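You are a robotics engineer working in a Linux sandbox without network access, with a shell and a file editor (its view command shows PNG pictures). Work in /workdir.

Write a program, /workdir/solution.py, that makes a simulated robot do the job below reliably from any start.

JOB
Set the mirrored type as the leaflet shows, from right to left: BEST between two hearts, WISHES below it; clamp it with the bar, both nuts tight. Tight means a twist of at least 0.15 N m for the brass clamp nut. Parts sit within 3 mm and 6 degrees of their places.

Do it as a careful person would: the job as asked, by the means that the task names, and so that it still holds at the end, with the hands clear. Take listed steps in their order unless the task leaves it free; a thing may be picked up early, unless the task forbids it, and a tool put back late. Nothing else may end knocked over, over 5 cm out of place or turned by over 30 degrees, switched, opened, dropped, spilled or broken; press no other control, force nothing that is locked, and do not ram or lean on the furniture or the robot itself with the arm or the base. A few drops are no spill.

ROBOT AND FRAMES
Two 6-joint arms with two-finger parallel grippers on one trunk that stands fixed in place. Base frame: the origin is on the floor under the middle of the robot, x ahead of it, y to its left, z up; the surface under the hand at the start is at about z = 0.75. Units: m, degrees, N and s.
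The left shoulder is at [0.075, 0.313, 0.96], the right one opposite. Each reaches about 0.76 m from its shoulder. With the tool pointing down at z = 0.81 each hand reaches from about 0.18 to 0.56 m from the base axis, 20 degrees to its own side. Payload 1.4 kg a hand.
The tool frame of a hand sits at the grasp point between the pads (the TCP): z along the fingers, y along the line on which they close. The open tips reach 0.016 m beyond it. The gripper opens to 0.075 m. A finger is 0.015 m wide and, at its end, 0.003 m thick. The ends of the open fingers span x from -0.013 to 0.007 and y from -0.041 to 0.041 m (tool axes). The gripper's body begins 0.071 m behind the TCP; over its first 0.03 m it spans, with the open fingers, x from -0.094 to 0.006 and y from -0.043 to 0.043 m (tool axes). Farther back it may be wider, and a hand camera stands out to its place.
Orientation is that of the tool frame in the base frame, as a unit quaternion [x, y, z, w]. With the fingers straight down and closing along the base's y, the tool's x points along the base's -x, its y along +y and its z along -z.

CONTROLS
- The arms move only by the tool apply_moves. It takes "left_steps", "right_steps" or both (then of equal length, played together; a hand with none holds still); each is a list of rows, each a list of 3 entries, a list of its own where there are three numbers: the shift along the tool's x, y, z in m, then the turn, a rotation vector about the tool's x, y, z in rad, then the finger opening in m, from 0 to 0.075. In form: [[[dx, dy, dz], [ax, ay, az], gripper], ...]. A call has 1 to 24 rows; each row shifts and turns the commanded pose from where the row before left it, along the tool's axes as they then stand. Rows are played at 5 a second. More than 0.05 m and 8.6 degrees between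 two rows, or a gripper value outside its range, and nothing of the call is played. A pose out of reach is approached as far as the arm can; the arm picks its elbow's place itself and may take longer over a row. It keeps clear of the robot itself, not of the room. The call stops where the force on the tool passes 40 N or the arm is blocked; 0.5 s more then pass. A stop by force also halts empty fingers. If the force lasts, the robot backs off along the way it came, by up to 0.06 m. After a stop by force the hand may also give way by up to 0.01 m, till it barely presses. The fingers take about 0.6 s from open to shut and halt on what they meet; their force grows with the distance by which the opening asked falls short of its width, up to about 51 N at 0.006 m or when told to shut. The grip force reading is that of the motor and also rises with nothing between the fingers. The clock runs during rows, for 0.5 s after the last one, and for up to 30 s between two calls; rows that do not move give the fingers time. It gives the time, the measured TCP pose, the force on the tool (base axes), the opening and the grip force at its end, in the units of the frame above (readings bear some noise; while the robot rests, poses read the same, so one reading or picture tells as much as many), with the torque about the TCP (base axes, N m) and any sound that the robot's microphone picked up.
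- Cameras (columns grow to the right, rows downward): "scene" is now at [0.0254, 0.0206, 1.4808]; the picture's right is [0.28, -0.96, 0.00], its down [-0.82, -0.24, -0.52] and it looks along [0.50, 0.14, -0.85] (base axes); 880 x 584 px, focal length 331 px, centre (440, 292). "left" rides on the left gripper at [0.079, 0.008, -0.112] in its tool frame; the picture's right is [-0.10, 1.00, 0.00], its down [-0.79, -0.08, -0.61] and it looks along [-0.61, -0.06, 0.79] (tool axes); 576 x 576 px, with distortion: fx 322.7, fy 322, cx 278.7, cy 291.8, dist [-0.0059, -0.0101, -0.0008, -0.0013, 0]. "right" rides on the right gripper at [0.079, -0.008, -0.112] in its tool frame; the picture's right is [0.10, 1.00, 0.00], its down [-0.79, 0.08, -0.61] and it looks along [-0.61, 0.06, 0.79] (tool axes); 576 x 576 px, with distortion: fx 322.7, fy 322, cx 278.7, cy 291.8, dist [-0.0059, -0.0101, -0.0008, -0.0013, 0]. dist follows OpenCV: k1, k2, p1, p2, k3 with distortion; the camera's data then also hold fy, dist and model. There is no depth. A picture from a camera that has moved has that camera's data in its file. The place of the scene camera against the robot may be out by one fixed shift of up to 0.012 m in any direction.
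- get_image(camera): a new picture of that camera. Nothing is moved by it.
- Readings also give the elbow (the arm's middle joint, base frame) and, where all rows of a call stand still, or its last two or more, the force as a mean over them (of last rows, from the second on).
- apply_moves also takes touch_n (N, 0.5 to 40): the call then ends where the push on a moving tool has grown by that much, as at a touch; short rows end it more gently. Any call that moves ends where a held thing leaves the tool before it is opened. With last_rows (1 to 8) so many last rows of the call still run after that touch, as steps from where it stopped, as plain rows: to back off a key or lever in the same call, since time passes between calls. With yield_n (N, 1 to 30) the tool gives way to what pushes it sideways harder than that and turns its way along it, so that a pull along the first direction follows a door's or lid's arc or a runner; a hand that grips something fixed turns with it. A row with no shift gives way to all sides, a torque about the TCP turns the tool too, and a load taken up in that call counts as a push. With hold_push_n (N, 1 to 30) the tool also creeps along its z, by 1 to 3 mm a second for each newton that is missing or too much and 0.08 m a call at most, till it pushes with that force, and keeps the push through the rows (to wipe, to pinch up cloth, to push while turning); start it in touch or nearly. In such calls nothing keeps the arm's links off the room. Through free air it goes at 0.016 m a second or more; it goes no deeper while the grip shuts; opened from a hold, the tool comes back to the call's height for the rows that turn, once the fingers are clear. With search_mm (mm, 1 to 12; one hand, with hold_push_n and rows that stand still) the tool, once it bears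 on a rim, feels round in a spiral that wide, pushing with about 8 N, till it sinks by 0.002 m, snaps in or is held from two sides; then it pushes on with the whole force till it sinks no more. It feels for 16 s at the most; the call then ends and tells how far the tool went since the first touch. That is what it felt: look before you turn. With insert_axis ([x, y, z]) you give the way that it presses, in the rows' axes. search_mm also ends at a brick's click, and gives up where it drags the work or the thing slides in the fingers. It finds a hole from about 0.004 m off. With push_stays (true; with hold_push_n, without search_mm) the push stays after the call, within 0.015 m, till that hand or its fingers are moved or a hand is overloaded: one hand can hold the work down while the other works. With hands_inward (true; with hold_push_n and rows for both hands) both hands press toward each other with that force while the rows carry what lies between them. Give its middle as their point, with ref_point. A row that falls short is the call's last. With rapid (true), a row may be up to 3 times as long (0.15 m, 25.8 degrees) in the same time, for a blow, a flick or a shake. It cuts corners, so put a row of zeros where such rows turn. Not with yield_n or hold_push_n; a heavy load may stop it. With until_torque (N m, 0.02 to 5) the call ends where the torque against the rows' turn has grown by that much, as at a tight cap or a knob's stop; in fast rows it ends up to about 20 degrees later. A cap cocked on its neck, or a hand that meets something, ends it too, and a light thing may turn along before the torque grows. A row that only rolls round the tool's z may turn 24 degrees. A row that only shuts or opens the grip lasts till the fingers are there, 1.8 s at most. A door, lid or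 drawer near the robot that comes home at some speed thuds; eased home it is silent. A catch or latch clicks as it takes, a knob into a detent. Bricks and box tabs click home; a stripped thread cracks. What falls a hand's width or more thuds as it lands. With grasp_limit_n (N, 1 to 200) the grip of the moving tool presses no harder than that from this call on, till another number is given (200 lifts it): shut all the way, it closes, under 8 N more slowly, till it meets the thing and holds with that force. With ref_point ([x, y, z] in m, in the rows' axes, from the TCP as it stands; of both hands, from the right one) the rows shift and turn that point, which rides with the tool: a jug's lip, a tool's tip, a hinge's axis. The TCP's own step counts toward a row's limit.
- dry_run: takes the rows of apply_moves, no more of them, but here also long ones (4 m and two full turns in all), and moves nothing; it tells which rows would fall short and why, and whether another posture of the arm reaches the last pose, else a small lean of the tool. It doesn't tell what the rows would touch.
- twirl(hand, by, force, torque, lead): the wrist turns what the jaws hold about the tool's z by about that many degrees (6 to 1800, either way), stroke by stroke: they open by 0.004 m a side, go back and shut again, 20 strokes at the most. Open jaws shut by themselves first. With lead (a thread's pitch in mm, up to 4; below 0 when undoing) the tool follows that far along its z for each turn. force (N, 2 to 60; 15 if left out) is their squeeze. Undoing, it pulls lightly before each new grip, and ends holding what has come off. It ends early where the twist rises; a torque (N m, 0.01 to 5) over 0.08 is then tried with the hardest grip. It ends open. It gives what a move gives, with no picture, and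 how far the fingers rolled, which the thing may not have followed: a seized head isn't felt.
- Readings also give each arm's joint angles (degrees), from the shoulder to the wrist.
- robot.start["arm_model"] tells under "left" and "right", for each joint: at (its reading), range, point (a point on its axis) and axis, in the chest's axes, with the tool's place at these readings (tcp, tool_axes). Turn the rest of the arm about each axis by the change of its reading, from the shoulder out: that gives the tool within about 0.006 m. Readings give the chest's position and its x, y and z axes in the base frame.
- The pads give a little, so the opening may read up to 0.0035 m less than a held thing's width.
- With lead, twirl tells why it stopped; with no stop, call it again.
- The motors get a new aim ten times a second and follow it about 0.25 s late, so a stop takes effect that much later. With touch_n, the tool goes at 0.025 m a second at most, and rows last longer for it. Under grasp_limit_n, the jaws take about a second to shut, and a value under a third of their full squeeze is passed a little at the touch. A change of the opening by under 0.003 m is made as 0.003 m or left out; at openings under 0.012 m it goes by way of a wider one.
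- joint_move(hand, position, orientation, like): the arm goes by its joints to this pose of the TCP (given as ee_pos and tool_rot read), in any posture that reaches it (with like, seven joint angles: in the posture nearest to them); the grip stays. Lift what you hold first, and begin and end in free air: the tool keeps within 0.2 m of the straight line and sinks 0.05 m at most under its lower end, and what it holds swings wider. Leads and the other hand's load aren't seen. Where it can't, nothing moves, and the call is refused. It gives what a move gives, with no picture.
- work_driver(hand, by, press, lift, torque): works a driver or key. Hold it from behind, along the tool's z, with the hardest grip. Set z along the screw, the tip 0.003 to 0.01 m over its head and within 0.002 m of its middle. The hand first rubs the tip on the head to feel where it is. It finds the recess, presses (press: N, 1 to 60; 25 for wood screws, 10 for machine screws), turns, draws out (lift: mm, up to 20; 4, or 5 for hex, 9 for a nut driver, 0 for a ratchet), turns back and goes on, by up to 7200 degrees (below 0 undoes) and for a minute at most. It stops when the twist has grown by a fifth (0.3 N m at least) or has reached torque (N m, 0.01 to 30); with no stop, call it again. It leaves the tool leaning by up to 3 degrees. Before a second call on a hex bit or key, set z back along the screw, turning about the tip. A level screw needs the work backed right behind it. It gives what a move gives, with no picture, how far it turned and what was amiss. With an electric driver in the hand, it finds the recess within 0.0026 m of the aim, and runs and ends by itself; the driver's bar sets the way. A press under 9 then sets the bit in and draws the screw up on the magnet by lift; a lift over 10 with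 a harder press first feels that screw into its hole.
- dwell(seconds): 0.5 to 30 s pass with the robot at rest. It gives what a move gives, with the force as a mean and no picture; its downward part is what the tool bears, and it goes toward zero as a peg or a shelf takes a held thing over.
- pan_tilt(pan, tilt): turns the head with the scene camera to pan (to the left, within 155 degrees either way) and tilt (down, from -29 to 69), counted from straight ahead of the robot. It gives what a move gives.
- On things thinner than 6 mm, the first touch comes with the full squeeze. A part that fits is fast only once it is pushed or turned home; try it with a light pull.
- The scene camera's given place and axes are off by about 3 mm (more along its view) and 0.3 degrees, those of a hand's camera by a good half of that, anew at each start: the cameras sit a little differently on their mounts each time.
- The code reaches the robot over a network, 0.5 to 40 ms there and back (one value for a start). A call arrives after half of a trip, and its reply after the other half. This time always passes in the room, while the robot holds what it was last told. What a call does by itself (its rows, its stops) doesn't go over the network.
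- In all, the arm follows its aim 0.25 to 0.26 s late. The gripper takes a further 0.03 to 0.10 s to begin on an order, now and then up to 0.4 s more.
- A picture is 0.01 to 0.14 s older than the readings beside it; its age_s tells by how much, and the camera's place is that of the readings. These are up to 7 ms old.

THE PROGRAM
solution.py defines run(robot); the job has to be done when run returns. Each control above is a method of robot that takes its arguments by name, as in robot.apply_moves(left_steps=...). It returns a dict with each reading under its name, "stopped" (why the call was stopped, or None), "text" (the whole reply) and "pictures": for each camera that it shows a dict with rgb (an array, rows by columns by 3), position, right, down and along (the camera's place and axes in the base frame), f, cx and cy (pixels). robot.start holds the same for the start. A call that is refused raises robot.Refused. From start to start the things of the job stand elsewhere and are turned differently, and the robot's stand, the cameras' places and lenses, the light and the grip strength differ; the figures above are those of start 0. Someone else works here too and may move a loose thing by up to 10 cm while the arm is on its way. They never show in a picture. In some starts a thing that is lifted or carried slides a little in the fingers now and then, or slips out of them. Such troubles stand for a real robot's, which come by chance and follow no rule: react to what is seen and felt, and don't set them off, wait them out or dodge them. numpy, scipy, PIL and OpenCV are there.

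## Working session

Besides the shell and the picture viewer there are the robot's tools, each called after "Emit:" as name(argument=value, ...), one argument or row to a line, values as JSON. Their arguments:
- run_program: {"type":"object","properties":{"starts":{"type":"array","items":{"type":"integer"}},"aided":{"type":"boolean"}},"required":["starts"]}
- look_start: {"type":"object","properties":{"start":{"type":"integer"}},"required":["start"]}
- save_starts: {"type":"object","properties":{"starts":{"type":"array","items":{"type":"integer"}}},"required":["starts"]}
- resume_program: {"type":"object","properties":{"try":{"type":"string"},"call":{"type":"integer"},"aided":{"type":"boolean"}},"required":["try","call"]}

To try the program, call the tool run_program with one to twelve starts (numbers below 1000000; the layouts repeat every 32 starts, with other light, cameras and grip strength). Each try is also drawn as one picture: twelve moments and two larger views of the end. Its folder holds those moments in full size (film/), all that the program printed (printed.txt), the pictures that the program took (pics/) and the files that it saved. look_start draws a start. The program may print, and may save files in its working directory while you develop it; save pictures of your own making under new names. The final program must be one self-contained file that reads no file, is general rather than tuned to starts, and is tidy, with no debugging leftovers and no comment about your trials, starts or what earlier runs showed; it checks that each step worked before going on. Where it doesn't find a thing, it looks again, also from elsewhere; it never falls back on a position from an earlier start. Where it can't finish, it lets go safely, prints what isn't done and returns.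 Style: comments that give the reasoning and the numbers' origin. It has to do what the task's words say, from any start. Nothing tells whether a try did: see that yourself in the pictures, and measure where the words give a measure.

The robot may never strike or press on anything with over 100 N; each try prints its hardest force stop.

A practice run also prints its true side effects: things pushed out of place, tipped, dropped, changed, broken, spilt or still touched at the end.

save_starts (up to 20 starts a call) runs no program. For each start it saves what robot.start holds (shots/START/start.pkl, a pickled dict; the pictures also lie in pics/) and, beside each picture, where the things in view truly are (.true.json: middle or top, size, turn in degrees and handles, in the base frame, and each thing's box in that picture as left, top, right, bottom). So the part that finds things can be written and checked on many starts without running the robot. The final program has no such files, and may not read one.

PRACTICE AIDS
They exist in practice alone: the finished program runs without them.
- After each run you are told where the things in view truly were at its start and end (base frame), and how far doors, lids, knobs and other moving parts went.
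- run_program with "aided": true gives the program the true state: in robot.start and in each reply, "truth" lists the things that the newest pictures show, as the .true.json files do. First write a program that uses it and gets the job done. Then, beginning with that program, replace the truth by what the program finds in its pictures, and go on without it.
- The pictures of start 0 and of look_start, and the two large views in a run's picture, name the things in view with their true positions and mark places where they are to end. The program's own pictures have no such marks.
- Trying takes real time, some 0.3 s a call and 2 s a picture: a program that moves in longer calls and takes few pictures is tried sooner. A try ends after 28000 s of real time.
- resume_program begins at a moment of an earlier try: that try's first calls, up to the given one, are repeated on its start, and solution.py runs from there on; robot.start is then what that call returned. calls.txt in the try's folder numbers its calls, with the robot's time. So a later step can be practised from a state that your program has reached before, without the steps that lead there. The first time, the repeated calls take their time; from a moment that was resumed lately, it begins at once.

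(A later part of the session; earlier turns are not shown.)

```bash
cd /workdir && cat src/e_parts.py src/n_bar.py src/z_run.py dev/x_main.py dev/devlog.py
```

```text
# ---------------------------------------------------------------- the loose parts
# Sizes (mm) were fitted to close pictures. A block's frame lies in its middle: z toward the letter,
# x the letter's up. Its foot sticks out along x, and the bar clamps it there.

FOOT_TOP, BODY_TOP, LETTER_TOP, FOOT_HALF, BODY_HALF, WIDTH_HALF = -7, 14.1, 15, 14.9, 11, 10

# The mirrored letters as traced from above, "right,up" in mm; further outlines are holes.
LETTERS = {
    "heart": ["0,5 -2,6.8 -4.5,7.6 -7.2,6.3 -8.65,3.35 -7.8,.4 0,-7.6 7.8,.4 8.65,3.35 7.2,6.3 4.5,7.6 2,6.8"],
    "B": ["8.2,9.4 -2,9.4 -5.4,8.3 -6.9,6.2 -7.1,4 -6.3,2.1 -4.4,.6 -7,-.9 -8.2,-3.3 -8.1,-5.5 -7,-7.4 -5,-8.7 "
          "-2.2,-9.4 8.2,-9.4", "4.4,1.8 -.8,1.8 -2.7,2.5 -3.3,4.2 -2.8,5.9 -1,6.6 4.4,6.6",
          "4.4,-6.6 -1.6,-6.6 -3.6,-5.8 -4.4,-3.8 -3.7,-1.8 -1.8,-1 4.4,-1"],
    "E": ["7.7,9.4 -7.1,9.4 -7.1,6.6 3.8,6.6 3.8,1.6 -6.3,1.6 -6.3,-1.3 3.8,-1.3 3.8,-6.6 -7.7,-6.6 -7.7,-9.4 7.7,-9.4"],
    "S": ["-1.5,9.4 -4.2,8.8 -6.4,7.1 -7.3,4.9 -3.8,4.4 -2.1,6.4 .9,6.8 2.8,6.2 3.6,4.4 2.5,2.7 -3.9,1 -6.3,-.4 "
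          "-7.8,-3 -7.4,-6.2 -5.7,-8.1 -3.2,-9.2 1.9,-9.4 5,-8.5 7,-6.8 8,-4.6 4.4,-4 2.6,-6.3 -.6,-6.7 -3.3,-5.8 "
          "-4.1,-3.9 -2.6,-2 3.2,-.5 5.6,.7 7.2,3.3 6.8,6.6 5.1,8.3 2.3,9.3"],
    "T": ["8.1,9.4 -8.1,9.4 -8.1,6.6 -1.9,6.6 -1.9,-9.4 1.9,-9.4 1.9,6.6 8.1,6.6"],
    "W": ["-8.8,9.4 -5.4,-9.4 -2.4,-9.4 0,4.5 2.4,-9.4 5.4,-9.4 8.8,9.4 6.2,9.4 3.8,-4.5 1.3,9.4 -1.3,9.4 -3.8,-4.5 "
          "-6.2,9.4"],
    "I": ["1.9,9.4 -1.9,9.4 -1.9,-9.4 1.9,-9.4"],
    "H": ["-4.2,9.4 -8,9.4 -8,-9.4 -4.2,-9.4 -4.2,-1.25 4.2,-1.25 4.2,-9.4 8,-9.4 8,9.4 4.2,9.4 4.2,1.9 -4.2,1.9"],
    "A": ["2.2,9.4 -2.2,9.4 -8.8,-9.4 -5.2,-9.4 -3.6,-4.6 3.6,-4.6 5.2,-9.4 8.8,-9.4", "0,6 2.5,-1.7 -2.5,-1.7"],
    "F": ["6.9,9.4 -7,9.4 -7,6.5 3.1,6.5 3.1,.4 -6.7,.4 -6.7,-2.5 3.1,-2.5 3.1,-9.4 6.9,-9.4"],
    "N": ["8,9.4 3.6,9.4 -4.6,-4.4 -4.6,9.4 -8,9.4 -8,-9.4 -3.5,-9.4 4.6,4.6 4.6,-9.4 8,-9.4"],
}
OUTLINES = {name: [np.array([[float(up), -float(right), LETTER_TOP] for right, up in (p.split(",") for p in text.split())]) * MM
                   for text in texts] for name, texts in LETTERS.items()}
LETTER_EDGES = {name: np.concatenate([edge_points(outline, DARKER, 2 * MM) for outline in outlines])
                for name, outlines in OUTLINES.items()}
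HALF_TURN = pose(about(EZ, 180))


def ring(radius, z, count, kind=ANY):
    turn = np.arange(count) * 2 * np.pi / count
    c, s, flat = np.cos(turn), np.sin(turn), 0 * turn
    return np.column_stack([c * radius * MM, s * radius * MM, flat + z * MM, np.sign(z) * -s, np.sign(z) * c, flat, flat + kind])


def block_outline(step):
    profile = [(FOOT_HALF, -15), (FOOT_HALF, FOOT_TOP), (BODY_HALF, FOOT_TOP), (BODY_HALF, BODY_TOP)]
    profile += [(-x, z) for x, z in reversed(profile)]
    ends = np.array([[(x, y, z) for x, z in profile] for y in (-WIDTH_HALF, WIDTH_HALF)]) * MM
    return np.concatenate([edge_points(end, ANY, step, trim=0.8 * MM) for end in ends]
                          + [edge_points(pair, ANY, step, False, 1 * MM) for pair in zip(*ends)])


# Two faces that the fingers can take: the closing line, the faces' middle and distance, the lean about
# that line from which the part safely falls into its first stance, how far beside the middle the
# fingers may lie, and the cost of a poor hold.
Jaw = collections.namedtuple("Jaw", "closing middle width lean aside cost")


class Part:
    """A loose thing. Its kind gives
    shape, hull:  its boxes and its outermost points;
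    fine, coarse: its edges;
    warmth:       the least log(red / blue) that it shows under any light;
    stances:      how it can lie, each with the turn after which it looks the same;
    jaws, depths: where it is gripped, and how far the fingertips pass a jaw's middle, the best first;
    asides, tips: how far they lie beside it, and by how much the closing line may be tipped."""

    glyph, evidence, merit, home = None, 0.0, 1.0, False
    asides, tips = (0, 3, -3), (0,)
    screens = ()      # boxes that may hide some of it

    def __init__(self, T):
        self.pose = T

    @property
    def boxes(self):
        return placed(self.pose, self.shape)

    @property
    def name(self):
        return (self.glyph + " " if self.glyph else "") + type(self).__name__.lower()

    @classmethod
    def visible(cls, edges, eye):
        return in_sight(edges[:, :3], eye, cls.shape)

    def own_edges(self, eye):
        return self.fine[self.visible(self.fine, eye)]

    def edges(self, eye):
        """Those that show to an eye at this place in the part's frame."""
        own = self.own_edges(eye)
        return own[in_sight(own[:, :3], eye, placed(inv(self.pose), self.screens))] if self.screens else own


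class Block(Part):
    shape = [box((-FOOT_HALF, -WIDTH_HALF, -15), (FOOT_HALF, WIDTH_HALF, FOOT_TOP)),
             box((-BODY_HALF, -WIDTH_HALF, -15), (BODY_HALF, WIDTH_HALF, BODY_TOP))]
    hull = corners(shape)
    fine, coarse, warmth = block_outline(2 * MM), block_outline(4.5 * MM), 0.25
    # Upright, on its T-shaped side, on its front (leaning on foot and top edge), on its letter.
    stances = [(np.eye(3), 180), (about(EX, 90), 360), (about(EY, 100.4), 360), (about(EX, 180), 180)]
    # It tips over at 35 degrees about x and at 46 about y.
    jaws = [Jaw(EX, 3.6 * EZ, 22, 20, 9, 0), Jaw(EY, 0 * EZ, 20, 30, 3, 0), Jaw(EZ, 0 * EZ, 30, 0, 3, 0.5),
            Jaw(EX, -11 * EZ, 29.8, 20, 3, 0.4)]
    depths, asides = (7, 3, 0), (0, 3, -3, 6, -6, -9)

    def own_edges(self, eye):
        own = super().own_edges(eye)
        if self.glyph is None or unit(eye - EZ * LETTER_TOP * MM)[2] < 0.3:
            return own
        # The letter is raised and dark all over: on the camera's side its outline is that of its base.
        letter = LETTER_EDGES[self.glyph].copy()
        letter[(np.cross(letter[:, 3:6], EZ) * (eye - letter[:, :3])).sum(1) > 0, 2] = BODY_TOP * MM
        # The face's own rim is so close to the letter that the two would be mistaken from afar.
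        return np.concatenate([own[(own[:, 2] < (BODY_TOP - 0.1) * MM) | (np.linalg.norm(eye) < 0.165)], letter])


class Nut(Part):
    """A knurled disc, 24 by 10 mm less its bevels, with its axis along z. Four boxes stand in for it."""
    shape = [(pose(about(EZ, turn)), np.array([11.1, 4.6, 5]) * MM) for turn in (0, 45, 90, 135)]
    hull = np.concatenate([ring(12, z, 24)[:, :3] for z in (-5, 5)])
    fine = np.concatenate([ring(11.1, z, 36) for z in (-4.6, 4.6)] + [ring(3.1, z, 12, DARKER) for z in (-5, 5)])
    coarse, warmth = fine[::2], 0.8
    stances = [(np.eye(3), 0), (about(EX, 90), 180)]
    jaws, depths = [Jaw(about(EZ, turn) @ EX, 0 * EZ, 24, 40, 3, 0) for turn in range(0, 180, 15)], (3, 1, -1)
    rise = 0.0      # mm that the fingers keep higher when they turn it, after they have met the bar
    twists = ()     # N m, as read while it was turned

    @property
    def twist(self):
        """What it has withstood three times."""
        return sorted((0.0, 0.0, 0.0, *self.twists))[-3]

    @classmethod
    def visible(cls, edges, eye):
        way = unit(eye - edges[:, :3])
        from_side = (way[..., :2] * unit(edges[:, :2])).sum(-1) > 0
        return (way[..., 2] * np.sign(edges[:, 2]) > 0.15) | (from_side & (edges[:, 6] == ANY))


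BAR_GRIP = 92      # from the bar's middle; the fingers have room only beyond the rows' ends, at 70
OTHER_END = pose(about(EZ, 180), [0, -2 * BAR_GRIP * MM, 0])


def bar_outline():
    """Only the rounded ends tell where the bar lies lengthwise, so their points lie closer. The holes
    are left out, as their two rims are mistaken for each other."""
    end = np.array([(9.45, 116.7), (8.6, 118.8), (6.45, 119.7), (-6.45, 119.7), (-8.6, 118.8), (-9.45, 116.7)])
    edges = []
    for sign, z in itertools.product((1, -1), (-3.8, 3.8)):
        rim = np.column_stack([sign * np.vstack([end, -end[0]]) - [0, BAR_GRIP], np.full(7, z)]) * MM
        edges += [edge_points(rim[:6], ANY, 1 * MM, False), edge_points(rim[5:], ANY, 4 * MM, False)]
    return np.concatenate(edges)


class Bar(Part):
    """240 by 19 by 8 mm, less its bevels. Its frame lies where it is gripped, y toward the nearer end."""
    shape = [box((-9.45, -119.7 - BAR_GRIP, -3.8), (9.45, 119.7 - BAR_GRIP, 3.8))]
    hull = np.array([(x, y - BAR_GRIP, z) for x in (-10, 10) for y in range(-120, 121, 10) for z in (-4, 4)]) * MM
    fine = coarse = bar_outline()
    stances = [(np.eye(3), 360)]
    # It may lie so far ahead that only a hand that leans forward reaches it.
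    jaws, depths, asides, tips = [Jaw(EX, 0 * EZ, 19.2, 0, 0, 0)], (4, 2), (0,), (0, 4, -4, 8, -8, 12, -12, 16, -16, 20, -20)
# ---------------------------------------------------------------- the bar
# It is held near one end. That end's hole goes over its stud first, whose tapered tip finds it from
# 1.7 mm off. As the bar is then levelled, the rows of type lead the other hole to its stud.

STUD_HEIGHT = (STUD_TOP_Z - CHASE_Z) / MM
NEAR_HOLE = np.array([0, STUD_Y / MM - BAR_GRIP, -4]) * MM
BAR_SEAT = 2                                           # mm; its underside lies on the blocks' feet


def spot_bar(view, world):
    """Where the head's camera may show the bar, a dark red strip: the pixels of its two ends."""
    outline = rectangle(11 * MM, 120 * MM, 0)
    edges = np.concatenate([edge_points(outline, kind, 10 * MM) for kind in (DARKER, REDDER)])
    guesses = [world.chase @ pose(about(EZ, yaw), [x, y, 0]) for x in (-0.14, -0.02, 0.1) for y in np.arange(-0.24, 0.25, 0.12)
               for yaw in range(0, 180, 3)]
    T = search_picture(view, guesses, 26, lambda eye: edges)[0]
    return view.project(apply(T, [[0, 0.12, 0], [0, -0.12, 0]]))


def bar_between(a, b):
    along = unit(a - b)
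    across = unit(np.cross(along, EZ))
    return pose(np.stack([across, along, np.cross(across, along)], 1), (a + b) / 2 + along * BAR_GRIP * MM)


def fit_bar(views, world, starts):
    """The bar that fits these close views best, with its support as its merit."""
    views = [view.without([one for part in world.parts for one in part.boxes if one[0][2, 3] > starts[0][2, 3]]) for view in views]
    for view in views:
        trace(view)
    bars = [Bar(T) for T in starts]
    for bar in bars:
        bar.pose = fit_pose(views, bar.edges, bar.pose, loose(8, 4), (10, 7, 5, 3, 2))[0]
    bar = max(bars, key=lambda bar: support(bar, views))
    bar.pose = slid(views, bar.pose, 40)
    bar.merit = refine(bar, views)
    # If it lies level, its height is known better from what it lies on: the rests, the board or the desk.
    ends = apply(bar.pose, [[0, 0, 0], OTHER_END[:3, 3]])
    for z in (CHASE_Z, BOARD_Z + 4 * MM, DESK_Z + 4 * MM):
        if np.abs(ends[:, 2] - z).max() < 4 * MM:
            bar.pose = bar_between(*(ends * [1, 1, 0] + z * EZ))
            bar.merit = refine(bar, views, loose((3, 3, 0.1), (0.05, 0.05, 2)))
    return bar


def over_studs(side, height, tilt=0.0, aside=(0, 0), twist=0.0):
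    """The bar's pose in the chase's frame: the nearer hole so many mm over the chase's top and beside
    the stud on this side, and the far end raised by tilt degrees."""
    R = about(EZ, twist + 90 * (1 - side)) @ about(EX, -tilt)
    return pose(R, np.array([aside[0], side * STUD_Y / MM + aside[1], height]) * MM - R @ NEAR_HOLE)


def laying_costs(hands, world, bar):
    """Of each grip for laying the bar. Fingers that come tipped don't always turn it square, and its
    hole then binds on the stud, so it had better be put down nearer and taken again."""
    seats = [world.chase @ over_studs(side, BAR_SEAT + 1) for side in (1, -1)]
    costs = np.min([grip_costs(hands, world, bar, T, 6 * MM) for T in seats], 0)
    costs += 1.5 * obliqueness(hands[0], seats[0] @ GRIPS[Bar].tools) ** 2
    return np.repeat(costs[..., ::len(Bar.tips)], len(Bar.tips), -1) + 0.3 * np.abs(np.tile(Bar.tips, len(Bar.depths)))


def next_aim(missed, spread):
    """Where to come down next, in mm beside a stud, after missing it at these places: the likeliest
    spot, if the aim is only good to that spread along x and y."""
    places = square(7, 0.5)

    def finds(at):
        return np.exp(-((places - at) ** 2).sum(-1) / 1.7 ** 2)

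    chance = np.exp(-0.5 * ((places / spread) ** 2).sum(1)) * np.prod([1 - 0.85 * finds(at) for at in missed], 0)
    return places[np.argmax(finds(places[:, None]) @ chance)]


def lay_bar(hand, world):
    bar = hand.part
    side = min((1, -1), key=lambda s: strain(hand, (world.chase @ over_studs(s, BAR_SEAT) @ hand.grip)[None])[0])

    def tool(*where):
        return world.seen @ over_studs(side, *where) @ hand.grip

    def pressing(push, *where):
        return hand.bearing(tool(*where), apply(world.seen @ over_studs(side, *where), NEAR_HOLE), -push * EZ)

    def hole():
        return apply(inv(world.seen) @ hand.pose @ inv(hand.grip), NEAR_HOLE) / MM - [0, side * STUD_Y / MM, 0]

    def note_(tag):
        rel = inv(world.seen) @ hand.pose @ inv(hand.grip)
        dbg('   ' + tag, (apply(rel, NEAR_HOLE) - [0, side * STUD_Y, 0]) * 1000, (apply(rel @ OTHER_END, NEAR_HOLE) + [0, side * STUD_Y, 0]) * 1000, np.degrees(rotvec(over_studs(side, 0)[:3, :3].T @ rel[:3, :3])), hand.opening, truth(hand, 'bar'))

    hand.travel(tool(STUD_HEIGHT + 22, 8), world)
    missed = []
    for _ in range(12):
        aside = next_aim(missed, (1.6, 1.8))
        for height in (15, 9):
            hand.steer(tool(STUD_HEIGHT + height, 8, aside))
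        view = hand.look()
        dbg('   held', check_held(hand, view, world))
        see_chase(view, world, hand)
        hand.steer(tool(STUD_HEIGHT + 3, 8, aside))
        note_('hover')
        hand.play([pressing(push, height, 8, aside) for push, height in ((0, 22), (0, 20), (0.5, 18), (1, 17), (2, 16), (2, 16))])
        note_('land')
        feel_range(hand, hole()[2] - STUD_HEIGHT - 0.5)
        missed.append(hole()[:2])
        if hole()[2] < STUD_HEIGHT - 1.5:
            hand.play([pressing(2, height, tilt) for height, tilt in ((14, 7), (12, 6), (10, 5), (8, 4), (6, 3), (4, 2), (2, 1), (2, 0), (2, 0))])
            note_('level')
            hand.play([pressing(4, 2, tilt, (0, 0), twist) for tilt, twist in ((-1, 1.5), (-1, -1.5), (-1, 0), (0, 0), (0, 0))])
            note_('press')
            if hole()[2] < STUD_HEIGHT / 2 + 2:      # what is left, it falls once it is let go
                break
        hand.go(hand.biased(tool(STUD_HEIGHT + 22, 8)), shift=0.01)
    else:
        raise Failure("the bar didn't go over its stud")
    bar.pose, bar.home = world.chase @ over_studs(side, BAR_SEAT), True
    world.parts.append(bar)
    let_go(hand, hand.width, 6 * MM)
def run(robot):
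    job = Job(robot)
    steps = [("finding the chase", job.prepare), ("finding the parts", job.survey), ("setting the type", job.set_type),
             ("laying the bar", job.lay_bar), ("tightening the nuts", job.tighten)]
    try:
        while steps:
            steps[0][1]()
            steps.pop(0)
        print("The type is set and clamped, and both nuts are tight.")
    except (Failure, robot.Refused) as failure:
        print(f"Not done: {', '.join(name for name, _ in steps)} ({failure}).")
    try:
        job.finish()
    except (Failure, robot.Refused) as failure:
        print(f"Not done: clearing the hands ({failure}).")
import traceback
def _prepare(self):
    H,C=dev_setup(self.robot,{h.name:h for h in self.hands});self.world=World(C);_JOB.append(self)
Job.prepare=_prepare
def _with_cp(name,label):
    f=getattr(Job,name)
    def g(self,*a):
        r=f(self,*a)
        if r is not False: checkpoint(self,label+''.join(str(x) for x in a))
        return r
    setattr(Job,name,g)
for _n,_l in (('survey','survey'),('set_type','type'),('lay_bar','bar'),('screw','screw')): _with_cp(_n,_l)
_run=run
_print=print
def run(robot):
    global print
    print=lambda *a,**k: _print(*a,**k) if k else (_print(*a),_print('>>',*a,file=_TXT))
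    try:
        if robot.start['clock']>1:
            job=dev_restore(robot);st=job.stage
            try:
                if st.startswith(('survey','fill')): job.set_type()
                if st.startswith(('survey','fill','type')): job.lay_bar()
                job.tighten();print('DONE')
            except Failure as e: print('GAVE UP',e)
            job.finish()
        else: _run(robot)
    except Exception: dbg(traceback.format_exc());raise
import pickle, builtins
_LOG=[];_JOB=[]
_TXT=open('dev.txt','w',buffering=1)
def dbg(*a):
    with np.printoptions(precision=2,suppress=True,linewidth=200): print(*a,file=_TXT)
_look=Hand.look
_vinit=View.__init__;_RGB=[None]
def _vi(self,p,*a): _vinit(self,p,*a);_RGB[0]=np.asarray(p['rgb'])
View.__init__=_vi
def _logged_look(self,*a,**k):
    v=_look(self,*a,**k)
    v.index=len(_LOG)
    rec=dict(hand=self.name,camera=v.camera.copy(),tool=v.tool.copy(),given=v.given,q=v.q,gap=self.opening,errors=self.errors.copy(),mount=self.mount,focal=v.focal,centre=v.centre,dist=v.dist,tag=getattr(self,'tag',''),clock=self.reply['clock'],truth=self.reply.get('truth'))
    if _JOB: rec['parts']=[(type(p).__name__,p.pose.copy(),p.glyph) for p in _JOB[0].world.parts]+([(type(self.part).__name__,v.tool@inv(self.grip),self.part.glyph)] if self.part is not None else [])
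    if _JOB: rec['seen']=_JOB[0].world.seen
    rec['grip']=self.grip if self.part is not None else None;rec['width']=self.width
    _LOG.append(None)
    rec['png']=cv2.imencode('.png',_RGB[0][:400,:,::-1],[cv2.IMWRITE_PNG_COMPRESSION,1])[1]
    with open('views.pkl','ab') as f: pickle.dump(rec,f)
    rec.pop('png')
    return v
Hand.look=_logged_look
import os
def dev_job(robot):
    job=Job(robot);H,C=dev_setup(robot,{h.name:h for h in job.hands});job.world=World(C);_JOB.append(job)
    return job
def dev_setup(robot,H=None):
    """calibration cached per start"""
    key='/workdir/dev/cache/%s.pkl'%'_'.join('%.4f'%x for x in list(robot.start['pictures']['left']['position'])+list(robot.start['pictures']['scene']['position']))
    H=H or {n:Hand(robot,n) for n in HANDS}
    for h in H.values(): h.play(h.swing(h.q,h.joints(h.parking)[0]));h.parked=True
    if os.path.exists(key):
        C,st=pickle.load(open(key,'rb'))
        for n in HANDS: H[n].errors,H[n].samples=st[n];H[n].margin=TRAVEL_MARGIN
    else:
        C=find_chase(robot)
        for h in H.values(): h.tag='calib'; calibrate(h,World(C)); h.park(World(C)); h.tag=''; dbg(h.name,len(h.samples),np.degrees(h.errors[:6]),h.errors[6:9]*1000,np.degrees(h.errors[9:12]),h.errors[12:15]*1000)
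        pickle.dump((C,{n:(H[n].errors,H[n].samples) for n in HANDS}),open('cache_'+os.path.basename(key),'wb'))
    pickle.dump(dict(C=C),open('C.pkl','wb'))
    return H,C
_play=Hand.play
def _logged_play(self,*a,**k):
    r=_play(self,*a,**k)
    with open('moves.pkl','ab') as f: pickle.dump(dict(hand=self.name,q=self.q,cmd=inverse(self.name,self.command)[0],F=self.reply[self.name+'_ft_force'],M=self.reply[self.name+'_ft_torque'],stopped=self.reply["stopped"],tag=getattr(self,'tag',''),clock=self.reply['clock'],gap=self.opening),f)
    return r
Hand.play=_logged_play

CH=np.array([(.455,.04),(.505,.04),(.505,-.01),(.505,-.11),(.505,.09),(.455,.09),(.555,-.06)])
def true_chase(C): return np.append(CH[np.argmin(np.linalg.norm(CH-C[:2,3],axis=1))],CHASE_Z)
def truth_of(hand,C,k,reach=.015):
    P=true_chase(C)+POCKETS[k]+[0,0,.009]
    tr=[t for t in hand.reply.get('truth') or [] if 'block' in t['name'] and 'centre' in t and np.linalg.norm(np.array(t['centre'])-P)<reach]
    return [(t['name'].split()[-3],((np.array(t['centre'])-P)*1000).round().astype(int).tolist(),t['tilt'],t['yaw']) for t in tr]
def note(hand,tag,chase,k):
    rel=inv(chase)@hand.pose@inv(hand.grip)
    tr=[t for t in truth_of(hand,chase,k,.04) if np.linalg.norm(np.array(t[1])-(rel[:3,3]-seat(k)[:3,3])*1000)<9]
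    dbg('   '+tag.ljust(6),((apply(rel,CORNER)-POCKETS[k]-CORNER*[1,1,0])*1000).round(1),'rot',np.degrees(rotvec(rel[:3,:3])).round(1),*[('err',(np.array(t[1])-(rel[:3,3]-seat(k)[:3,3])*1000).round(1).tolist(),t[1:]) for t in tr])

import types
def truth(hand,word):
    c=true_chase(_JOB[0].world.chase)
    return [(((np.array(t['centre'])-c)*1000).round().astype(int).tolist(),t['tilt'],t['yaw']) for t in hand.reply.get('truth') or [] if word in t['name'] and 'centre' in t]

def checkpoint(job,name):
    st=dict(hands=[{k:v for k,v in h.__dict__.items() if k not in('robot','blank','part','reply')}|dict(part=None if h.part is None else (type(h.part).__name__,h.part.__dict__)) for h in job.hands],
            parts=[(type(p).__name__,p.__dict__) for p in job.world.parts],searches=job.searches,name=name,C=job.world.chase,seen=job.world.seen,clock=max(h.reply['clock'] for h in job.hands),
            start={'pictures':{h.name:dict(f=h.blank.focal[0],fy=h.blank.focal[1],cx=h.blank.centre[0]+.5,cy=h.blank.centre[1]+.5,dist=h.blank.dist,right=h.blank.given[:3,0],down=h.blank.given[:3,1],along=h.blank.given[:3,2],position=h.blank.given[:3,3]) for h in job.hands},
                   **{h.name+'_ee_pos':h.blank.tool[:3,3] for h in job.hands},**{h.name+'_tool_rot':Rotation.from_matrix(h.blank.tool[:3,:3]).as_quat() for h in job.hands}})
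    pickle.dump(st,open('cp_%s.pkl'%name,'wb'));dbg('CHECKPOINT',name,'t=%.1f'%st['clock'])
def dev_restore(robot,force=None):
    import glob
    best=None
    for f in sorted(glob.glob('/workdir/runs/*/cp_*.pkl')):
        st=pickle.load(open(f,'rb'))
        if abs(st['clock']-robot.start['clock'])<.3 and all(np.linalg.norm(h['command'][:3,3]-robot.start[h['name']+'_ee_pos'])<.02 for h in st['hands']): best=st;dbg('restored',f)
    st=pickle.load(open(force,'rb')) if force else best
    for p in st['start']['pictures'].values(): p.setdefault('rgb',np.zeros((576,576,3),np.uint8))
    job=Job(types.SimpleNamespace(start=st['start']));job.robot=robot
    def mk(kind,d):
        p=globals()[kind](None);p.__dict__.update(d);return p
    W=job.world=World(st['C']);W.seen=st['seen'];W.parts=[mk(*p) for p in st['parts']]
    pickle.dump(dict(C=st['C']),open('C.pkl','wb'))
    for h,d in zip(job.hands,st['hands']):
        h.__dict__.update(d);h.robot=robot;h.reply=robot.start;h.part=None if d['part'] is None else mk(*d['part'])
        if not h.parked: job.busy=h
    job.searches=st.get('searches',1);job.stage=st.get('name')
    _JOB.append(job);return job
```

```bash
cd /workdir && cat src/c_vision.py src/d_chase.py
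```

```text
# ---------------------------------------------------------------- pictures and edge fitting

MIX = np.array([[0.4, 1, 1], [0.45, 0, -1], [0.15, -1, 0]], np.float32)   # RGB to light, warm, reddish


class View:
    """One picture with its camera's pose; pixel (0, 0) is the middle of the top left pixel."""

    def __init__(self, picture, rows=None):
        rgb = np.asarray(picture["rgb"])[:rows]
        self.focal = np.array([picture["f"], picture.get("fy", picture["f"])], float)
        self.centre = np.array([picture["cx"], picture["cy"]], float) - 0.5
        self.dist = np.asarray(picture.get("dist", np.zeros(5)), float)
        u, _, vt = np.linalg.svd(np.stack([picture["right"], picture["down"], picture["along"]], 1))
        self.camera = self.given = pose(u @ vt, picture["position"])
        self.free = np.ones(rgb.shape[:2], np.uint8)
        self.smooth = cv2.GaussianBlur(rgb.astype(np.float32), (0, 0), 0.6) + np.float32(12)
        self.edges = self.nearness = None

    @property
    def channels(self):
        """Logarithms make steps of brightness and of colour independent of exposure and colour cast."""
        return np.log(self.smooth) @ MIX

    def pixels(self, local):
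        """Of points in the camera's own frame."""
        xy = local[..., :2] / np.maximum(local[..., 2:], 0.01)
        x, y = xy[..., 0], xy[..., 1]
        k1, k2, p1, p2, _ = self.dist
        r2 = np.minimum(x * x + y * y, 2.5)
        radial = 1 + k1 * r2 + k2 * r2 * r2
        bent = np.stack([x * radial + 2 * p1 * x * y + p2 * (r2 + 2 * x * x),
                         y * radial + 2 * p2 * x * y + p1 * (r2 + 2 * y * y)], -1)
        return bent * self.focal + self.centre

    def project(self, points):
        return self.pixels(apply(inv(self.camera), points))

    def on_plane(self, px, z):
        """Where the lines of sight through these pixels meet the level plane at height z."""
        px = np.asarray(px, float)
        local = np.concatenate([(px - self.centre) / self.focal, np.ones(px.shape[:-1] + (1,))], -1)
        for _ in range(2):
            local[..., :2] += (px - self.pixels(local)) / self.focal
        rays = local @ self.camera[:3, :3].T
        return self.camera[:3, 3] + rays * ((z - self.camera[2, 3]) / np.minimum(rays[..., 2:], -0.02))

    def sample(self, image, px):
        flat = np.asarray(px, np.float32).reshape(-1, px.shape[-2] if px.ndim > 2 else 1, 2)
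        values = cv2.remap(image, flat, None, cv2.INTER_LINEAR, borderMode=cv2.BORDER_REPLICATE)
        return values.reshape(px.shape[:-1] + image.shape[2:])

    def hide(self, points, margin=3):
        """Takes what a convex thing with these corners covers, and a margin in pixels, out of use."""
        local = apply(inv(self.camera), points)
        if local[:, 2].min() > 0.02:
            hull = cv2.convexHull(np.rint(self.pixels(local)).astype(np.int32))
            cv2.fillConvexPoly(self.free, hull, 0)
            if margin:
                cv2.polylines(self.free, [hull], True, 0, 2 * margin)

    def without(self, boxes, margin=3):
        """A copy in which these boxes are out of use."""
        view = copy.copy(self)
        view.free = self.free.copy()
        for one in boxes:
            view.hide(corners([one]), margin)
        return view

    def sees(self, px, border=4):
        """Which pixels lie in the picture and are in use."""
        h, w = self.free.shape
        x, y = np.rint(px[..., 0]).astype(int), np.rint(px[..., 1]).astype(int)
        inside = (x >= border) & (x < w - border) & (y >= border) & (y < h - border)
        return inside & (self.free[np.clip(y, 0, h - 1), np.clip(x, 0, w - 1)] > 0)


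# An edge point is a row: place (3), tangent (3), kind. Seen from outside a face whose outline runs
# anticlockwise, the kind tells what lies inside the outline.
ANY, DARKER, LIGHTER, GREYER, REDDER = range(5)


def edge_points(outline, kind, step, closed=True, trim=0.0):
    outline = np.asarray(outline, float)
    out = []
    for a, b in zip(outline, np.roll(outline, -1, 0) if closed else outline[1:]):
        length = np.linalg.norm(b - a)
        count = max(1, int(round((length - 2 * trim) / step)))
        along = (trim + (np.arange(count) + 0.5) / count * (length - 2 * trim)) / length
        out.append(np.column_stack([a + along[:, None] * (b - a),
                                    np.tile(np.append((b - a) / length, kind), (count, 1))]))
    return np.concatenate(out)


def rectangle(half_x, half_y, z, x=0.0, y=0.0):
    return np.array([[x + half_x, y + half_y, z], [x - half_x, y + half_y, z],
                     [x - half_x, y - half_y, z], [x + half_x, y - half_y, z]])


def edge_pixels(view, local_pose, edges):
    """Camera-frame points, their pixels, and the picture's normals that point into the outline."""
    local = apply(local_pose, edges[:, :3])
    px = view.pixels(local)
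    tangent = unit(view.pixels(local + 0.2 * MM * edges[:, 3:6] @ local_pose[:3, :3].T) - px)
    return local, px, np.stack([tangent[:, 1], -tangent[:, 0]], 1)


def edge_strength(steps, kind):
    """How well steps of (light, warm, reddish), taken inward, fit each kind of edge."""
    light, warm, reddish = steps[..., 0], steps[..., 1], steps[..., 2]
    return np.select([kind == DARKER, kind == LIGHTER, kind == GREYER, kind == REDDER],
                     [-light, light, -0.5 * warm - 0.5 * light, reddish],
                     np.sqrt(light ** 2 + 0.7 * warm ** 2))


def find_edges(view, px, normal, kind, radius):
    """The offset along each normal of the best edge within radius pixels, and its strength."""
    offsets = np.arange(-radius - 1.0, radius + 1.01, 0.5)
    side = np.stack([-normal[:, 1], normal[:, 0]], 1)
    line = px[:, None] + offsets[:, None] * normal[:, None]
    profile = sum(view.sample(view.smooth, line + k * side[:, None]) for k in (-1, 0, 1))
    # A ratio to the mean, as the logarithm would draw a blurred edge toward its dark side.
    profile = (profile / profile.mean(1, keepdims=True)) @ MIX
    strength = edge_strength(profile[:, 2:] - profile[:, :-2], kind[:, None])
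    offsets = offsets[1:-1]
    inner = strength[:, 1:-1]
    peaks = (inner >= strength[:, :-2]) & (inner >= strength[:, 2:]) & (inner > 0)
    # Beyond about 0.04 a pixel an edge is certain; of two certain ones the nearer is meant.
    merit = peaks * inner / (np.abs(inner) + 0.04) * np.exp(-0.5 * (offsets[1:-1] / radius) ** 2)
    best, rows = merit.argmax(1) + 1, np.arange(len(px))
    before, top, after = (strength[rows, best + k] for k in (-1, 0, 1))
    fraction = np.clip(0.5 * (before - after) / np.minimum(before - 2 * top + after, -1e-6), -0.5, 0.5)
    return offsets[best] + 0.5 * fraction, np.where(merit.max(1) > 0, top, 0.0)


def fit_pose(views, edges_for, start, sigma, radii, prior=None, axes=np.eye(3), weak=0.012):
    """Fits a model's pose to the edges in the views, with a shrinking search radius.

    edges_for gives the model's visible edge points for a camera at a place in the model's frame.
    sigma is how far the pose may leave the prior: metres along, radians about these axes of the model.
    Returns the pose, the share of the visible points that lie on an edge, and their number."""
    T, prior = start.copy(), start if prior is None else prior
    axes = np.kron(np.eye(2), axes)
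    stiffness = axes / np.asarray(sigma, float) ** 2 @ axes.T
    share, count = 0.0, 0
    for radius in radii:
        found = []
        for view in views:
            local_pose = inv(view.camera) @ T
            edges = edges_for(inv(local_pose)[:3, 3])
            local, px, normal = edge_pixels(view, local_pose, edges)
            keep = view.sees(px) & (local[:, 2] > 0.03)
            if keep.any():
                offset, strength = find_edges(view, px[keep], normal[keep], edges[keep, 6], radius)
                found.append((view, edges[keep, :3], px[keep] + offset[:, None] * normal[keep], normal[keep],
                              np.clip(strength / weak - 1.0, 0.0, 1.0)))
        count = sum(len(f[1]) for f in found)
        if count < 8:
            return T, 0.0, count
        for scale in (0.6 * radius, 0.4 * radius, 0.3 * radius):
            off = inv(prior) @ T
            normal_matrix = stiffness
            gradient = -stiffness @ np.concatenate([off[:3, 3], cv2.Rodrigues(off[:3, :3])[0].ravel()])
            good = 0.0
            for view, points, target, normal, trust in found:
                local_pose = inv(view.camera) @ T
                local = apply(local_pose, points)
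                miss = ((target - view.pixels(local)) * normal).sum(1)
                pull = normal * view.focal / local[:, 2:]
                pull = np.column_stack([pull, -(pull * local[:, :2]).sum(1) / local[:, 2]]) @ local_pose[:3, :3]
                jacobian = np.column_stack([pull, np.cross(points, pull)])
                weight = trust / (1 + (miss / max(scale, 0.6)) ** 2) ** 2 / max(scale, 1.0) ** 2
                normal_matrix = normal_matrix + (jacobian.T * weight) @ jacobian
                gradient = gradient + (jacobian.T * weight) @ miss
                good += (trust * (np.abs(miss) < 1.0)).sum()
            step = np.linalg.solve(normal_matrix, gradient)
            T = T @ pose(rotation(step[3:]), step[:3])
            share = good / count
    return T, share, count


def loose(mm, degrees):
    """The sigma of fit_pose; each argument is one number or three."""
    return np.concatenate([np.broadcast_to(mm, 3) * MM, np.radians(np.broadcast_to(degrees, 3))])


def edge_maps(view, kinds, spread):
    """For each kind, 16 maps of how well each pixel's neighbourhood fits an edge of that direction."""
    gx, gy = (cv2.Sobel(view.channels, cv2.CV_32F, *d, scale=0.125) for d in ((1, 0), (0, 1)))
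    kernel = np.ones((2 * spread + 1,) * 2, np.uint8)
    maps = {}
    for kind in kinds:
        size = np.hypot(edge_strength(gx, np.array(kind)), edge_strength(gy, np.array(kind)))
        maps[kind] = []
        for k in range(8 if kind == ANY else 16):
            turn = k * np.pi / 8
            across = edge_strength(gx * np.float32(np.cos(turn)) + gy * np.float32(np.sin(turn)), np.array(kind))
            fit = (np.maximum(across, 0) / (size + 1e-4)) ** 4 * size ** 2 / (size ** 2 + 0.02 ** 2)
            fit = cv2.blur(cv2.dilate(fit * view.free, kernel), kernel.shape)
            maps[kind].append(np.pad(fit, PAD))
        if kind == ANY:
            maps[kind] *= 2
    return maps


PAD = 120


def shift_scores(view, maps, T, edges, reach, stride):
    """The model's fit for each shift of its picture by up to reach pixels, and those shifts."""
    local, px, normal = edge_pixels(view, inv(view.camera) @ T, edges)
    reach = reach // stride * stride
    shifts = np.arange(-reach, reach + 1, stride)
    total = np.zeros((len(shifts),) * 2, np.float32)
    bins = np.rint(np.arctan2(normal[:, 1], normal[:, 0]) / (np.pi / 8)).astype(int) % 16
    h, w = view.free.shape
    for (x, y), k, kind in zip(np.rint(px).astype(int).tolist(), bins.tolist(), edges[:, 6].astype(int).tolist()):
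        if reach - PAD <= x < w + PAD - reach and reach - PAD <= y < h + PAD - reach:
            total += maps[kind][k][y + PAD - reach:y + PAD + reach + 1:stride, x + PAD - reach:x + PAD + reach + 1:stride]
    return total / len(edges), shifts


def moved_in_picture(view, T, shift):
    """The pose, turned about the camera so that its picture shifts by so many pixels."""
    local = apply(inv(view.camera), T[:3, 3])
    wanted = local / local[2] + np.append(shift / view.focal, 0.0)
    swing = pose(rotation(np.cross(unit(local), unit(wanted))))
    return view.camera @ swing @ inv(view.camera) @ T
# ---------------------------------------------------------------- the chase
# Sizes were measured in close pictures. The chase's frame lies in the middle of its top face,
# x along the red arrow (the letters' up), y to the left.

DESK_Z, BOARD_Z, CHASE_Z, STUD_TOP_Z, TYPE_TOP_Z = 0.750, 0.759, 0.771, 0.792, 0.795
DESK_FRONT = -255 * MM
CHASE_HALF = np.array([45, 125]) * MM
POCKET_HALF = np.array([15.3, 10.35]) * MM
POCKETS = [np.array([x, (k - 2.5) * 24, 0]) * MM for x in (22, -22) for k in range(6)]
TEXT = ["heart", "B", "E", "S", "T", "heart", "W", "I", "S", "H", "E", "S"]   # as POCKETS: from the right
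STUD_Y = 108 * MM
ARROW = np.array([[19.25, 94.45, 0], [27, 94.45, 0], [27, 88.5, 0], [38, 98, 0],
                  [27, 107.5, 0], [27, 101.55, 0], [19.25, 101.55, 0]]) * MM


def chase_edges(step=4 * MM, filled=()):
    """A function that gives the chase's edge points for a camera at a given place."""
    fixed = [edge_points(ARROW, REDDER, step / 2, trim=1 * MM)]
    fixed += [edge_points(rectangle(*POCKET_HALF, 0, *place[:2]), DARKER, step, trim=2 * MM)
              for k, place in enumerate(POCKETS) if k not in filled]
    rim = rectangle(*CHASE_HALF, 0)
    sides = [(a, np.cross(unit(b - a), EZ), edge_points([a, b], GREYER, step, False, 8 * MM))
             for a, b in zip(rim, np.roll(rim, -1, 0))]

    def visible(eye):
        # A side that faces the camera is as grey as the top, so its upper edge doesn't show.
        return np.concatenate(fixed + [points for a, out, points in sides if (eye - a) @ out < 0])
    return visible


def search_picture(view, guesses, reach, coarse=chase_edges(10 * MM)):
    """The three poses, each a guess shifted by up to reach pixels, in which these edges fit best."""
    maps = edge_maps(view, (DARKER, GREYER, REDDER), 1)
    found = []
    for guess in guesses:
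        scores, shifts = shift_scores(view, maps, guess, coarse(apply(inv(guess), view.camera[:3, 3])), reach, 2)
        down, right = np.unravel_index(scores.argmax(), scores.shape)
        found.append((scores.max(), moved_in_picture(view, guess, shifts[[right, down]])))
    return [T for _, T in sorted(found, key=lambda f: -f[0])[:3]]
```

```bash
cd /workdir && cat src/j_find.py
```

```text
# ---------------------------------------------------------------- finding parts in pictures

REACH_PX = 4.0      # an edge this far from the model's no longer counts
BORDER = 50         # pixels round the maps, so that a shifted model may hang over


def trace(view):
    """Gives the view its sharp edges, and for 8 directions a map of the nearness (0 to 255) of one."""
    if view.nearness is not None:
        return
    weighted = view.channels[..., :2] * np.float32([1.0, 0.85])
    gx, gy = (cv2.Sobel(weighted, cv2.CV_32F, *d, scale=0.125) for d in ((1, 0), (0, 1)))
    size = np.hypot(gx, gy)
    # A shadow's slope stays when it is blurred; a real edge's falls to half.
    sharp = size - np.hypot(cv2.GaussianBlur(gx, (0, 0), 2.0), cv2.GaussianBlur(gy, (0, 0), 2.0))
    warm = sharp[..., 1] > sharp[..., 0]
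    gx, gy, sharp = (np.where(warm, a[..., 1], a[..., 0]) for a in (gx, gy, sharp))
    grain = np.median(np.abs(sharp[view.free > 0])) * np.maximum(1.0, 90 / view.smooth[..., 1])
    view.edges = (cv2.Canny((gx * 4000).astype(np.int16), (gy * 4000).astype(np.int16), 60, 120, L2gradient=True) > 0) \
        & (sharp > 0.004 + 2.0 * grain) & (view.free > 0)
    direction = np.arctan2(gy, gx) / (np.pi / 8)
    maps = []
    for k in range(8):
        far = cv2.distanceTransform((~(view.edges & (np.abs((direction - k + 4) % 8 - 4) < 1.1))).astype(np.uint8), cv2.DIST_L2, 3)
        maps.append(np.where(view.free > 0, 255 * np.maximum(0, 1 - far / REACH_PX), UNKNOWN).astype(np.uint8))
    view.nearness = np.pad(maps, ((0, 0), (BORDER, BORDER), (BORDER, BORDER)), constant_values=UNKNOWN)


UNKNOWN = 100      # what a hidden edge counts: more than bare wood, less than a match


def nearness(view, points, tangents, shifts):
    """The nearness of a like edge for each point and each shift in whole pixels."""
    px = view.project(points)
    along = view.project(points + 0.2 * MM * tangents) - px
    bins = np.rint(np.arctan2(along[:, 1], along[:, 0]) / (np.pi / 8) + 4).astype(int) % 8
    _, h, w = view.nearness.shape
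    x, y = np.clip(np.rint(px).astype(int) + BORDER, 0, [w - 1, h - 1]).T
    return view.nearness.take(((bins * h + y) * w + x)[:, None] + (shifts[:, 1] * w + shifts[:, 0]), mode="clip")


def square(reach, step):
    line = np.arange(-int(reach / step + 1e-6), int(reach / step + 1e-6) + 1) * step
    return np.stack(np.meshgrid(line, line), -1).reshape(-1, 2)


def sweep(views, kind, poses, moves):
    """How well the kind's outline fits in each of the poses, shifted by each of the moves."""
    total, count, middle = np.zeros((len(poses), len(moves))), np.zeros(len(poses)), poses[:, :3, 3].mean(0)
    for view in views:
        eyes = np.einsum("nij,ni->nj", poses[:, :3, :3], view.camera[:3, 3] - poses[:, :3, 3])
        which, edge = np.nonzero(kind.visible(kind.coarse, eyes[:, None]))
        points, tangents = (np.einsum("nij,nj->ni", poses[which, :3, :3], kind.coarse[edge, k:k + 3]) for k in (0, 3))
        shifts = np.rint(view.project(middle + moves) - view.project(middle)).astype(int)
        values = nearness(view, points + poses[which, :3, 3], tangents, shifts)
        total += np.add.reduceat(values, np.searchsorted(which, np.arange(len(poses))), dtype=np.uint16)
        count += np.bincount(which, minlength=len(poses))
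    return total / count[:, None] / 255


# The face is sampled 7 mm beyond the letter: cut off by a poor pose, a T would read as I and an E as F.
FACE_STEP = 0.5 * MM
FACE_LINE = (np.arange(68) - 33.5) * FACE_STEP
FACE = np.stack(np.broadcast_arrays(FACE_LINE[:, None], FACE_LINE[None, :], 14.6 * MM), -1)
LETTER = np.s_[16:-16, 16:-16]      # the part of it that has to be in sight


def letter_template(outlines):
    sheet = np.full((42 * 8, 38 * 8), 255, np.uint8)      # 21 by 19 mm of the face, drawn 8 times as fine
    cv2.fillPoly(sheet, [np.rint(o[:, 1::-1] / FACE_STEP * 8 + [151.5, 167.5]).astype(np.int32) for o in outlines], 0)
    return cv2.GaussianBlur(cv2.resize(sheet, (38, 42), interpolation=cv2.INTER_AREA).astype(np.float32), (0, 0), 1.1)


TEMPLATES = {name: letter_template(outlines) for name, outlines in OUTLINES.items()}


def letter_match(face, glyph):
    """The match at shifts of a quarter step, fine enough for the H, whose crossbar is 0.3 mm off its middle."""
    return cv2.resize(cv2.matchTemplate(face, TEMPLATES[glyph], cv2.TM_CCOEFF_NORMED), None, fx=4, fy=4, interpolation=cv2.INTER_CUBIC)


def read_letter(T, views):
    """The glyph, its match (1 is perfect), the pose with the glyph the right way up, and the weight of
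    the evidence; the weight is 0 where no view shows the face. Seen at under 24 degrees, a W blurs into a heart."""
    names, matches, weight = list(TEMPLATES), np.zeros((2, len(TEMPLATES))), 0.0
    for view in views:
        sight = apply(inv(T), view.camera[:3, 3]) - EZ * LETTER_TOP * MM
        px = view.project(apply(T, FACE))
        if unit(sight)[2] > 0.4 and view.sees(px[LETTER], 1).mean() > 0.95:
            face = view.sample(view.smooth[..., 1], px)
            trust = (unit(sight)[2] * 0.2 / np.linalg.norm(sight)) ** 2
            matches += trust * np.array([[letter_match(image, name).max() for name in names] for image in (face, face[::-1, ::-1].copy())])
            weight += trust
    turned, best = np.unravel_index(matches.argmax(), matches.shape)
    return names[best], matches.max() / max(weight, 1e-6), T @ HALF_TURN if turned else T, weight


def support(part, views):
    """How well the views bear the part out, from 0 to 1: the share of its edges that show. Each view
    may be off by 2 pixels."""
    total, count, shifts = 0.0, 0.0, square(2, 1)
    for view in views:
        edges = part.edges(apply(inv(part.pose), view.camera[:3, 3]))
        edges = edges[view.sees(view.project(apply(part.pose, edges[:, :3])))]
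        if len(edges) < 25:
            continue
        values = nearness(view, apply(part.pose, edges[:, :3]), edges[:, 3:6] @ part.pose[:3, :3].T, shifts) / 255
        shares = np.clip(2.2 * values - 0.9, 0, 1).mean(0)
        total, count = total + shares.max() * len(edges), count + len(edges)
    return total / (count + 8)


def slid(views, T, reach=12):
    """A bar's pose, moved lengthwise by up to reach mm to where its ends fit best."""
    along = np.arange(-reach, reach + 0.1, 0.5)
    poses = np.array([T @ pose(pos=y * MM * EY) for y in along])
    return poses[np.argmax(sweep(views, Bar, poses, np.zeros((1, 3)))[:, 0] - 0.0005 * np.abs(along))]


def refine(part, views, sigma=loose(3, 8), radii=(4, 3, 2)):
    """Fits the part's pose, reads a block's letter, and returns the support."""
    prior = part.pose
    part.pose = fit_pose(views, part.edges, part.pose, sigma, radii)[0]
    if isinstance(part, Bar):
        part.pose = fit_pose(views, part.edges, slid(views, part.pose), sigma, (3, 2))[0]
    if isinstance(part, Block):
        glyph, match, T, weight = read_letter(part.pose, views)
        # Right readings match by 0.9 or so, wrong ones by up to 0.76.
        if weight > max(0.1, 1.2 * part.evidence) and match > 0.77:
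            part.glyph, part.evidence = glyph, weight
            part.pose = fit_pose(views, part.edges, T, sigma, (3, 2), prior=prior @ inv(part.pose) @ T)[0]
        elif weight > 0.5 and match < 0.7:
            return support(part, views) - 0.15
    return support(part, views)


def plain_floor(world, point):
    """The floor's height, or None where a part could lean on a step."""
    floors = world.floor(point + square(0.012, 0.012) @ [EX, EY])
    return None if np.ptp(floors) else floors[0]


def settled(part, world):
    """The part's pose, made to lie exactly in a stance that it is near. A nut's tilt may show 15
    degrees off, so it counts only beside a step."""
    T = part.pose.copy()
    within = 20 if isinstance(part, Nut) and plain_floor(world, T[:3, 3]) else 8
    for (stance, _), mirror in itertools.product(part.stances, SIGNS):
        level = stance[2] * (mirror if isinstance(part, Nut) else [*mirror[:2], 1])
        if T[2, :3] @ level > np.cos(np.radians(within)):
            T[:3, :3] = T[:3, :3] @ rotation(np.cross(level, T[2, :3]))
    if isinstance(part, Nut):      # it looks the same in any turn about its axis, so x is made level
        x = unit(np.cross(EZ, T[:3, 2]) + 1e-3 * T[:3, 0] * [1, 1, 0])
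        T[:3, :3] = np.stack([x, np.cross(T[:3, 2], x), T[:3, 2]], 1)
    return T


def resting(kind, R, spot, floor):
    return pose(R, [spot[0], spot[1], floor - (kind.hull @ R[2]).min()])


def resting_poses(kind, world, spot, reach, step=10):
    """How a part of this kind can lie near the spot: flat, or leaning on an edge."""
    x, y, _ = apply(inv(world.chase), spot)
    beyond = {(-1, 0): -0.065 - x, (1, 0): x - 0.125, (0, 1): y - 0.33, (0, -1): -0.33 - y}
    floors = [(z, np.eye(3)) for z in np.unique(world.floor(spot + square(0.7 * reach, 0.7 * reach) @ [EX, EY]))]
    for out, gap in beyond.items():
        if gap == max(beyond.values()) and abs(gap - 0.012) < reach:
            axis = world.chase[:3, :3] @ np.cross(EZ, [*out, 0])
            floors += [(DESK_Z, about(axis, tilt)) for tilt in ((23,) if kind is Block else (25, 47))]
    if (np.abs([x, y]) < CHASE_HALF).all():      # with one edge in a pocket, or on the type
        floors += [(CHASE_Z - 5 * MM, world.chase[:3, :3] @ about(sign * axis, 20) @ world.chase[:3, :3].T)
                   for axis in (EX, EY) for sign in (1, -1)]
    poses = []
    for (z, lean), (stance, period) in itertools.product(floors, kind.stances):
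        for yaw in range(0, max(period, 1), step):
            R = lean @ about(EZ, yaw) @ stance
            poses.append(resting(kind, R, spot, z))
    return np.array(poses)


def showing(views, spot, most=4):
    """The views that show the spot's surroundings, the most complete and nearest first."""
    around = spot + np.column_stack([square(0.02, 0.01), np.zeros(25)])
    seen = [(view.sees(view.project(around)).mean(), np.linalg.norm(view.camera[:3, 3] - spot), view) for view in views]
    return [view for share, away, view in sorted(seen, key=lambda s: s[1] / (s[0] + 0.01) ** 2) if share > 0.6 and away < 0.42][:most]


def reread(block, views, world):
    """Corrects a letter that these views, two or more, show to be another."""
    views, trial = showing(views, block.pose[:3, 3]), copy.copy(block)
    trial.glyph, trial.evidence = None, 0.0
    for view in views:
        trace(view)
    if len(views) > 1 and refine(trial, views) > 0.55 and trial.glyph not in (None, block.glyph):
        dbg('   reread', block.name, trial.name)
        block.pose, block.glyph, block.evidence = settled(trial, world), trial.glyph, trial.evidence


def warmth(part, views):
    """The colour that the part shows. Wood and brass are warm; patterns in the carpet or the paper aren't."""
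    inner = apply(part.pose, 0.7 * part.hull)
    return np.median([np.percentile(np.log(view.sample(view.smooth, view.project(inner))) @ MIX[:, 1], 60) for view in views])


def identify(views, world, spot, kinds=(Block, Nut), reach=0.018):
    """The part that fits best near the spot, and its support."""
    views, best = showing(views, spot), (0.0, None)
    moves = np.column_stack([square(reach, 2 * MM), np.zeros(len(square(reach, 2 * MM)))])
    for kind in kinds if views else ():
        poses = resting_poses(kind, world, spot, reach)
        scores = sweep(views, kind, poses, moves)
        tried = []
        for k in np.argsort(-scores.max(1)):
            T = shifted(poses[k], moves[scores[k].argmax()])
            if scores[k].max() < max(0.42, scores.max() - 0.1) or len(tried) == (6 if kind is Block else 2):
                break
            if all(min(angle(T, other), angle(T @ HALF_TURN, other)) > 13 or distance(T, other) > 6 * MM for other in tried):
                tried.append(T)
                part = kind(T)
                part.screens = world.type_boxes
                merit = refine(part, views) * (warmth(part, views) > kind.warmth)
                best = max(best, (merit, part), key=lambda b: b[0])
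    return best


def clutter(view, world, parts):
    """The length of unexplained edge per area round each pixel, in 1/pixel."""
    trace(view)
    clean = view.without(world.scenery)
    # The chase is grey but for its arrow, so what is warmer in colour there lies on it.
    top = view.without(placed(world.chase, [box((-44, -124, -1), (44, 124, 0))]), 0).free < view.free
    if top.any():
        warm = np.log(view.smooth[top]) @ MIX[:, 1]
        top[top] = warm > np.percentile(warm, 10) + 0.4
        clean.free |= cv2.dilate(top.astype(np.uint8), np.ones((7, 7), np.uint8)) & view.free
        clean.hide(apply(world.chase, ARROW), 6)
    for part in parts:
        clean.hide(apply(part.pose, part.hull), 5)
    for line in world.lines:
        local = apply(inv(view.camera), line)
        cv2.polylines(clean.free, [np.rint(view.pixels(local[local[:, 2] > 0.03])).astype(np.int32)], False, 0, 9)
    return cv2.GaussianBlur((view.edges * clean.free).astype(np.float32), (0, 0), 11)


def discover(views, world, spots, log=None):
    """Adds to the world the parts that the views show near these spots."""
    cells = np.unique(np.rint((spots[:, None, :2] + square(0.02, 0.004)).reshape(-1, 2) / 0.004), axis=0) * 0.004
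    cells = cells @ [EX, EY]
    cells = cells[apply(inv(world.chase), cells)[:, 0] > DESK_FRONT + 0.008]
    cells[:, 2] = np.maximum(world.floor(cells) + 0.009, DESK_Z + 0.018)
    pixels = [view.project(cells) for view in views]
    ranges = np.array([np.linalg.norm(cells - view.camera[:3, 3], axis=1) for view in views])
    seen = np.array([view.sees(px, 10) for view, px in zip(views, pixels)]) & (ranges < 0.42)
    untried, found, busy = np.ones(len(cells), bool), [], None
    for _ in range(40):
        if busy is None:
            busy = np.array([view.sample(clutter(view, world, world.parts), px) * view.focal[0] for view, px in zip(views, pixels)])
            busy = (np.sqrt(busy / ranges * MM) * seen).sum(0) ** 2 / (seen.sum(0) + 0.2) ** 2
        best = np.argmax(busy * untried)
        if busy[best] * untried[best] < 0.03:
            break
        merit, part = identify(views, world, cells[best])
        apart = part is not None and all(distance(part.pose, other.pose) > 0.016 for other in world.parts)
        if log is not None: log.append((busy[best], cells[best], merit, part, apart))
        if merit > 0.55 and apart:
            part.pose = settled(part, world)
            lying = resting(part, part.pose[:3, :3], part.pose[:3, 3], plain_floor(world, part.pose[:3, 3]) or 0.0)
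            part.pose = lying if distance(lying, part.pose) < 4.5 * MM else part.pose
            part.merit = merit - 0.1 * sum(distance(part.pose, doubt) < 0.012 for doubt in world.doubts)
            world.parts.append(part)
            found.append(part)
            busy = None
        untried &= np.linalg.norm(cells - cells[best], axis=1) > 0.014
    return found
```

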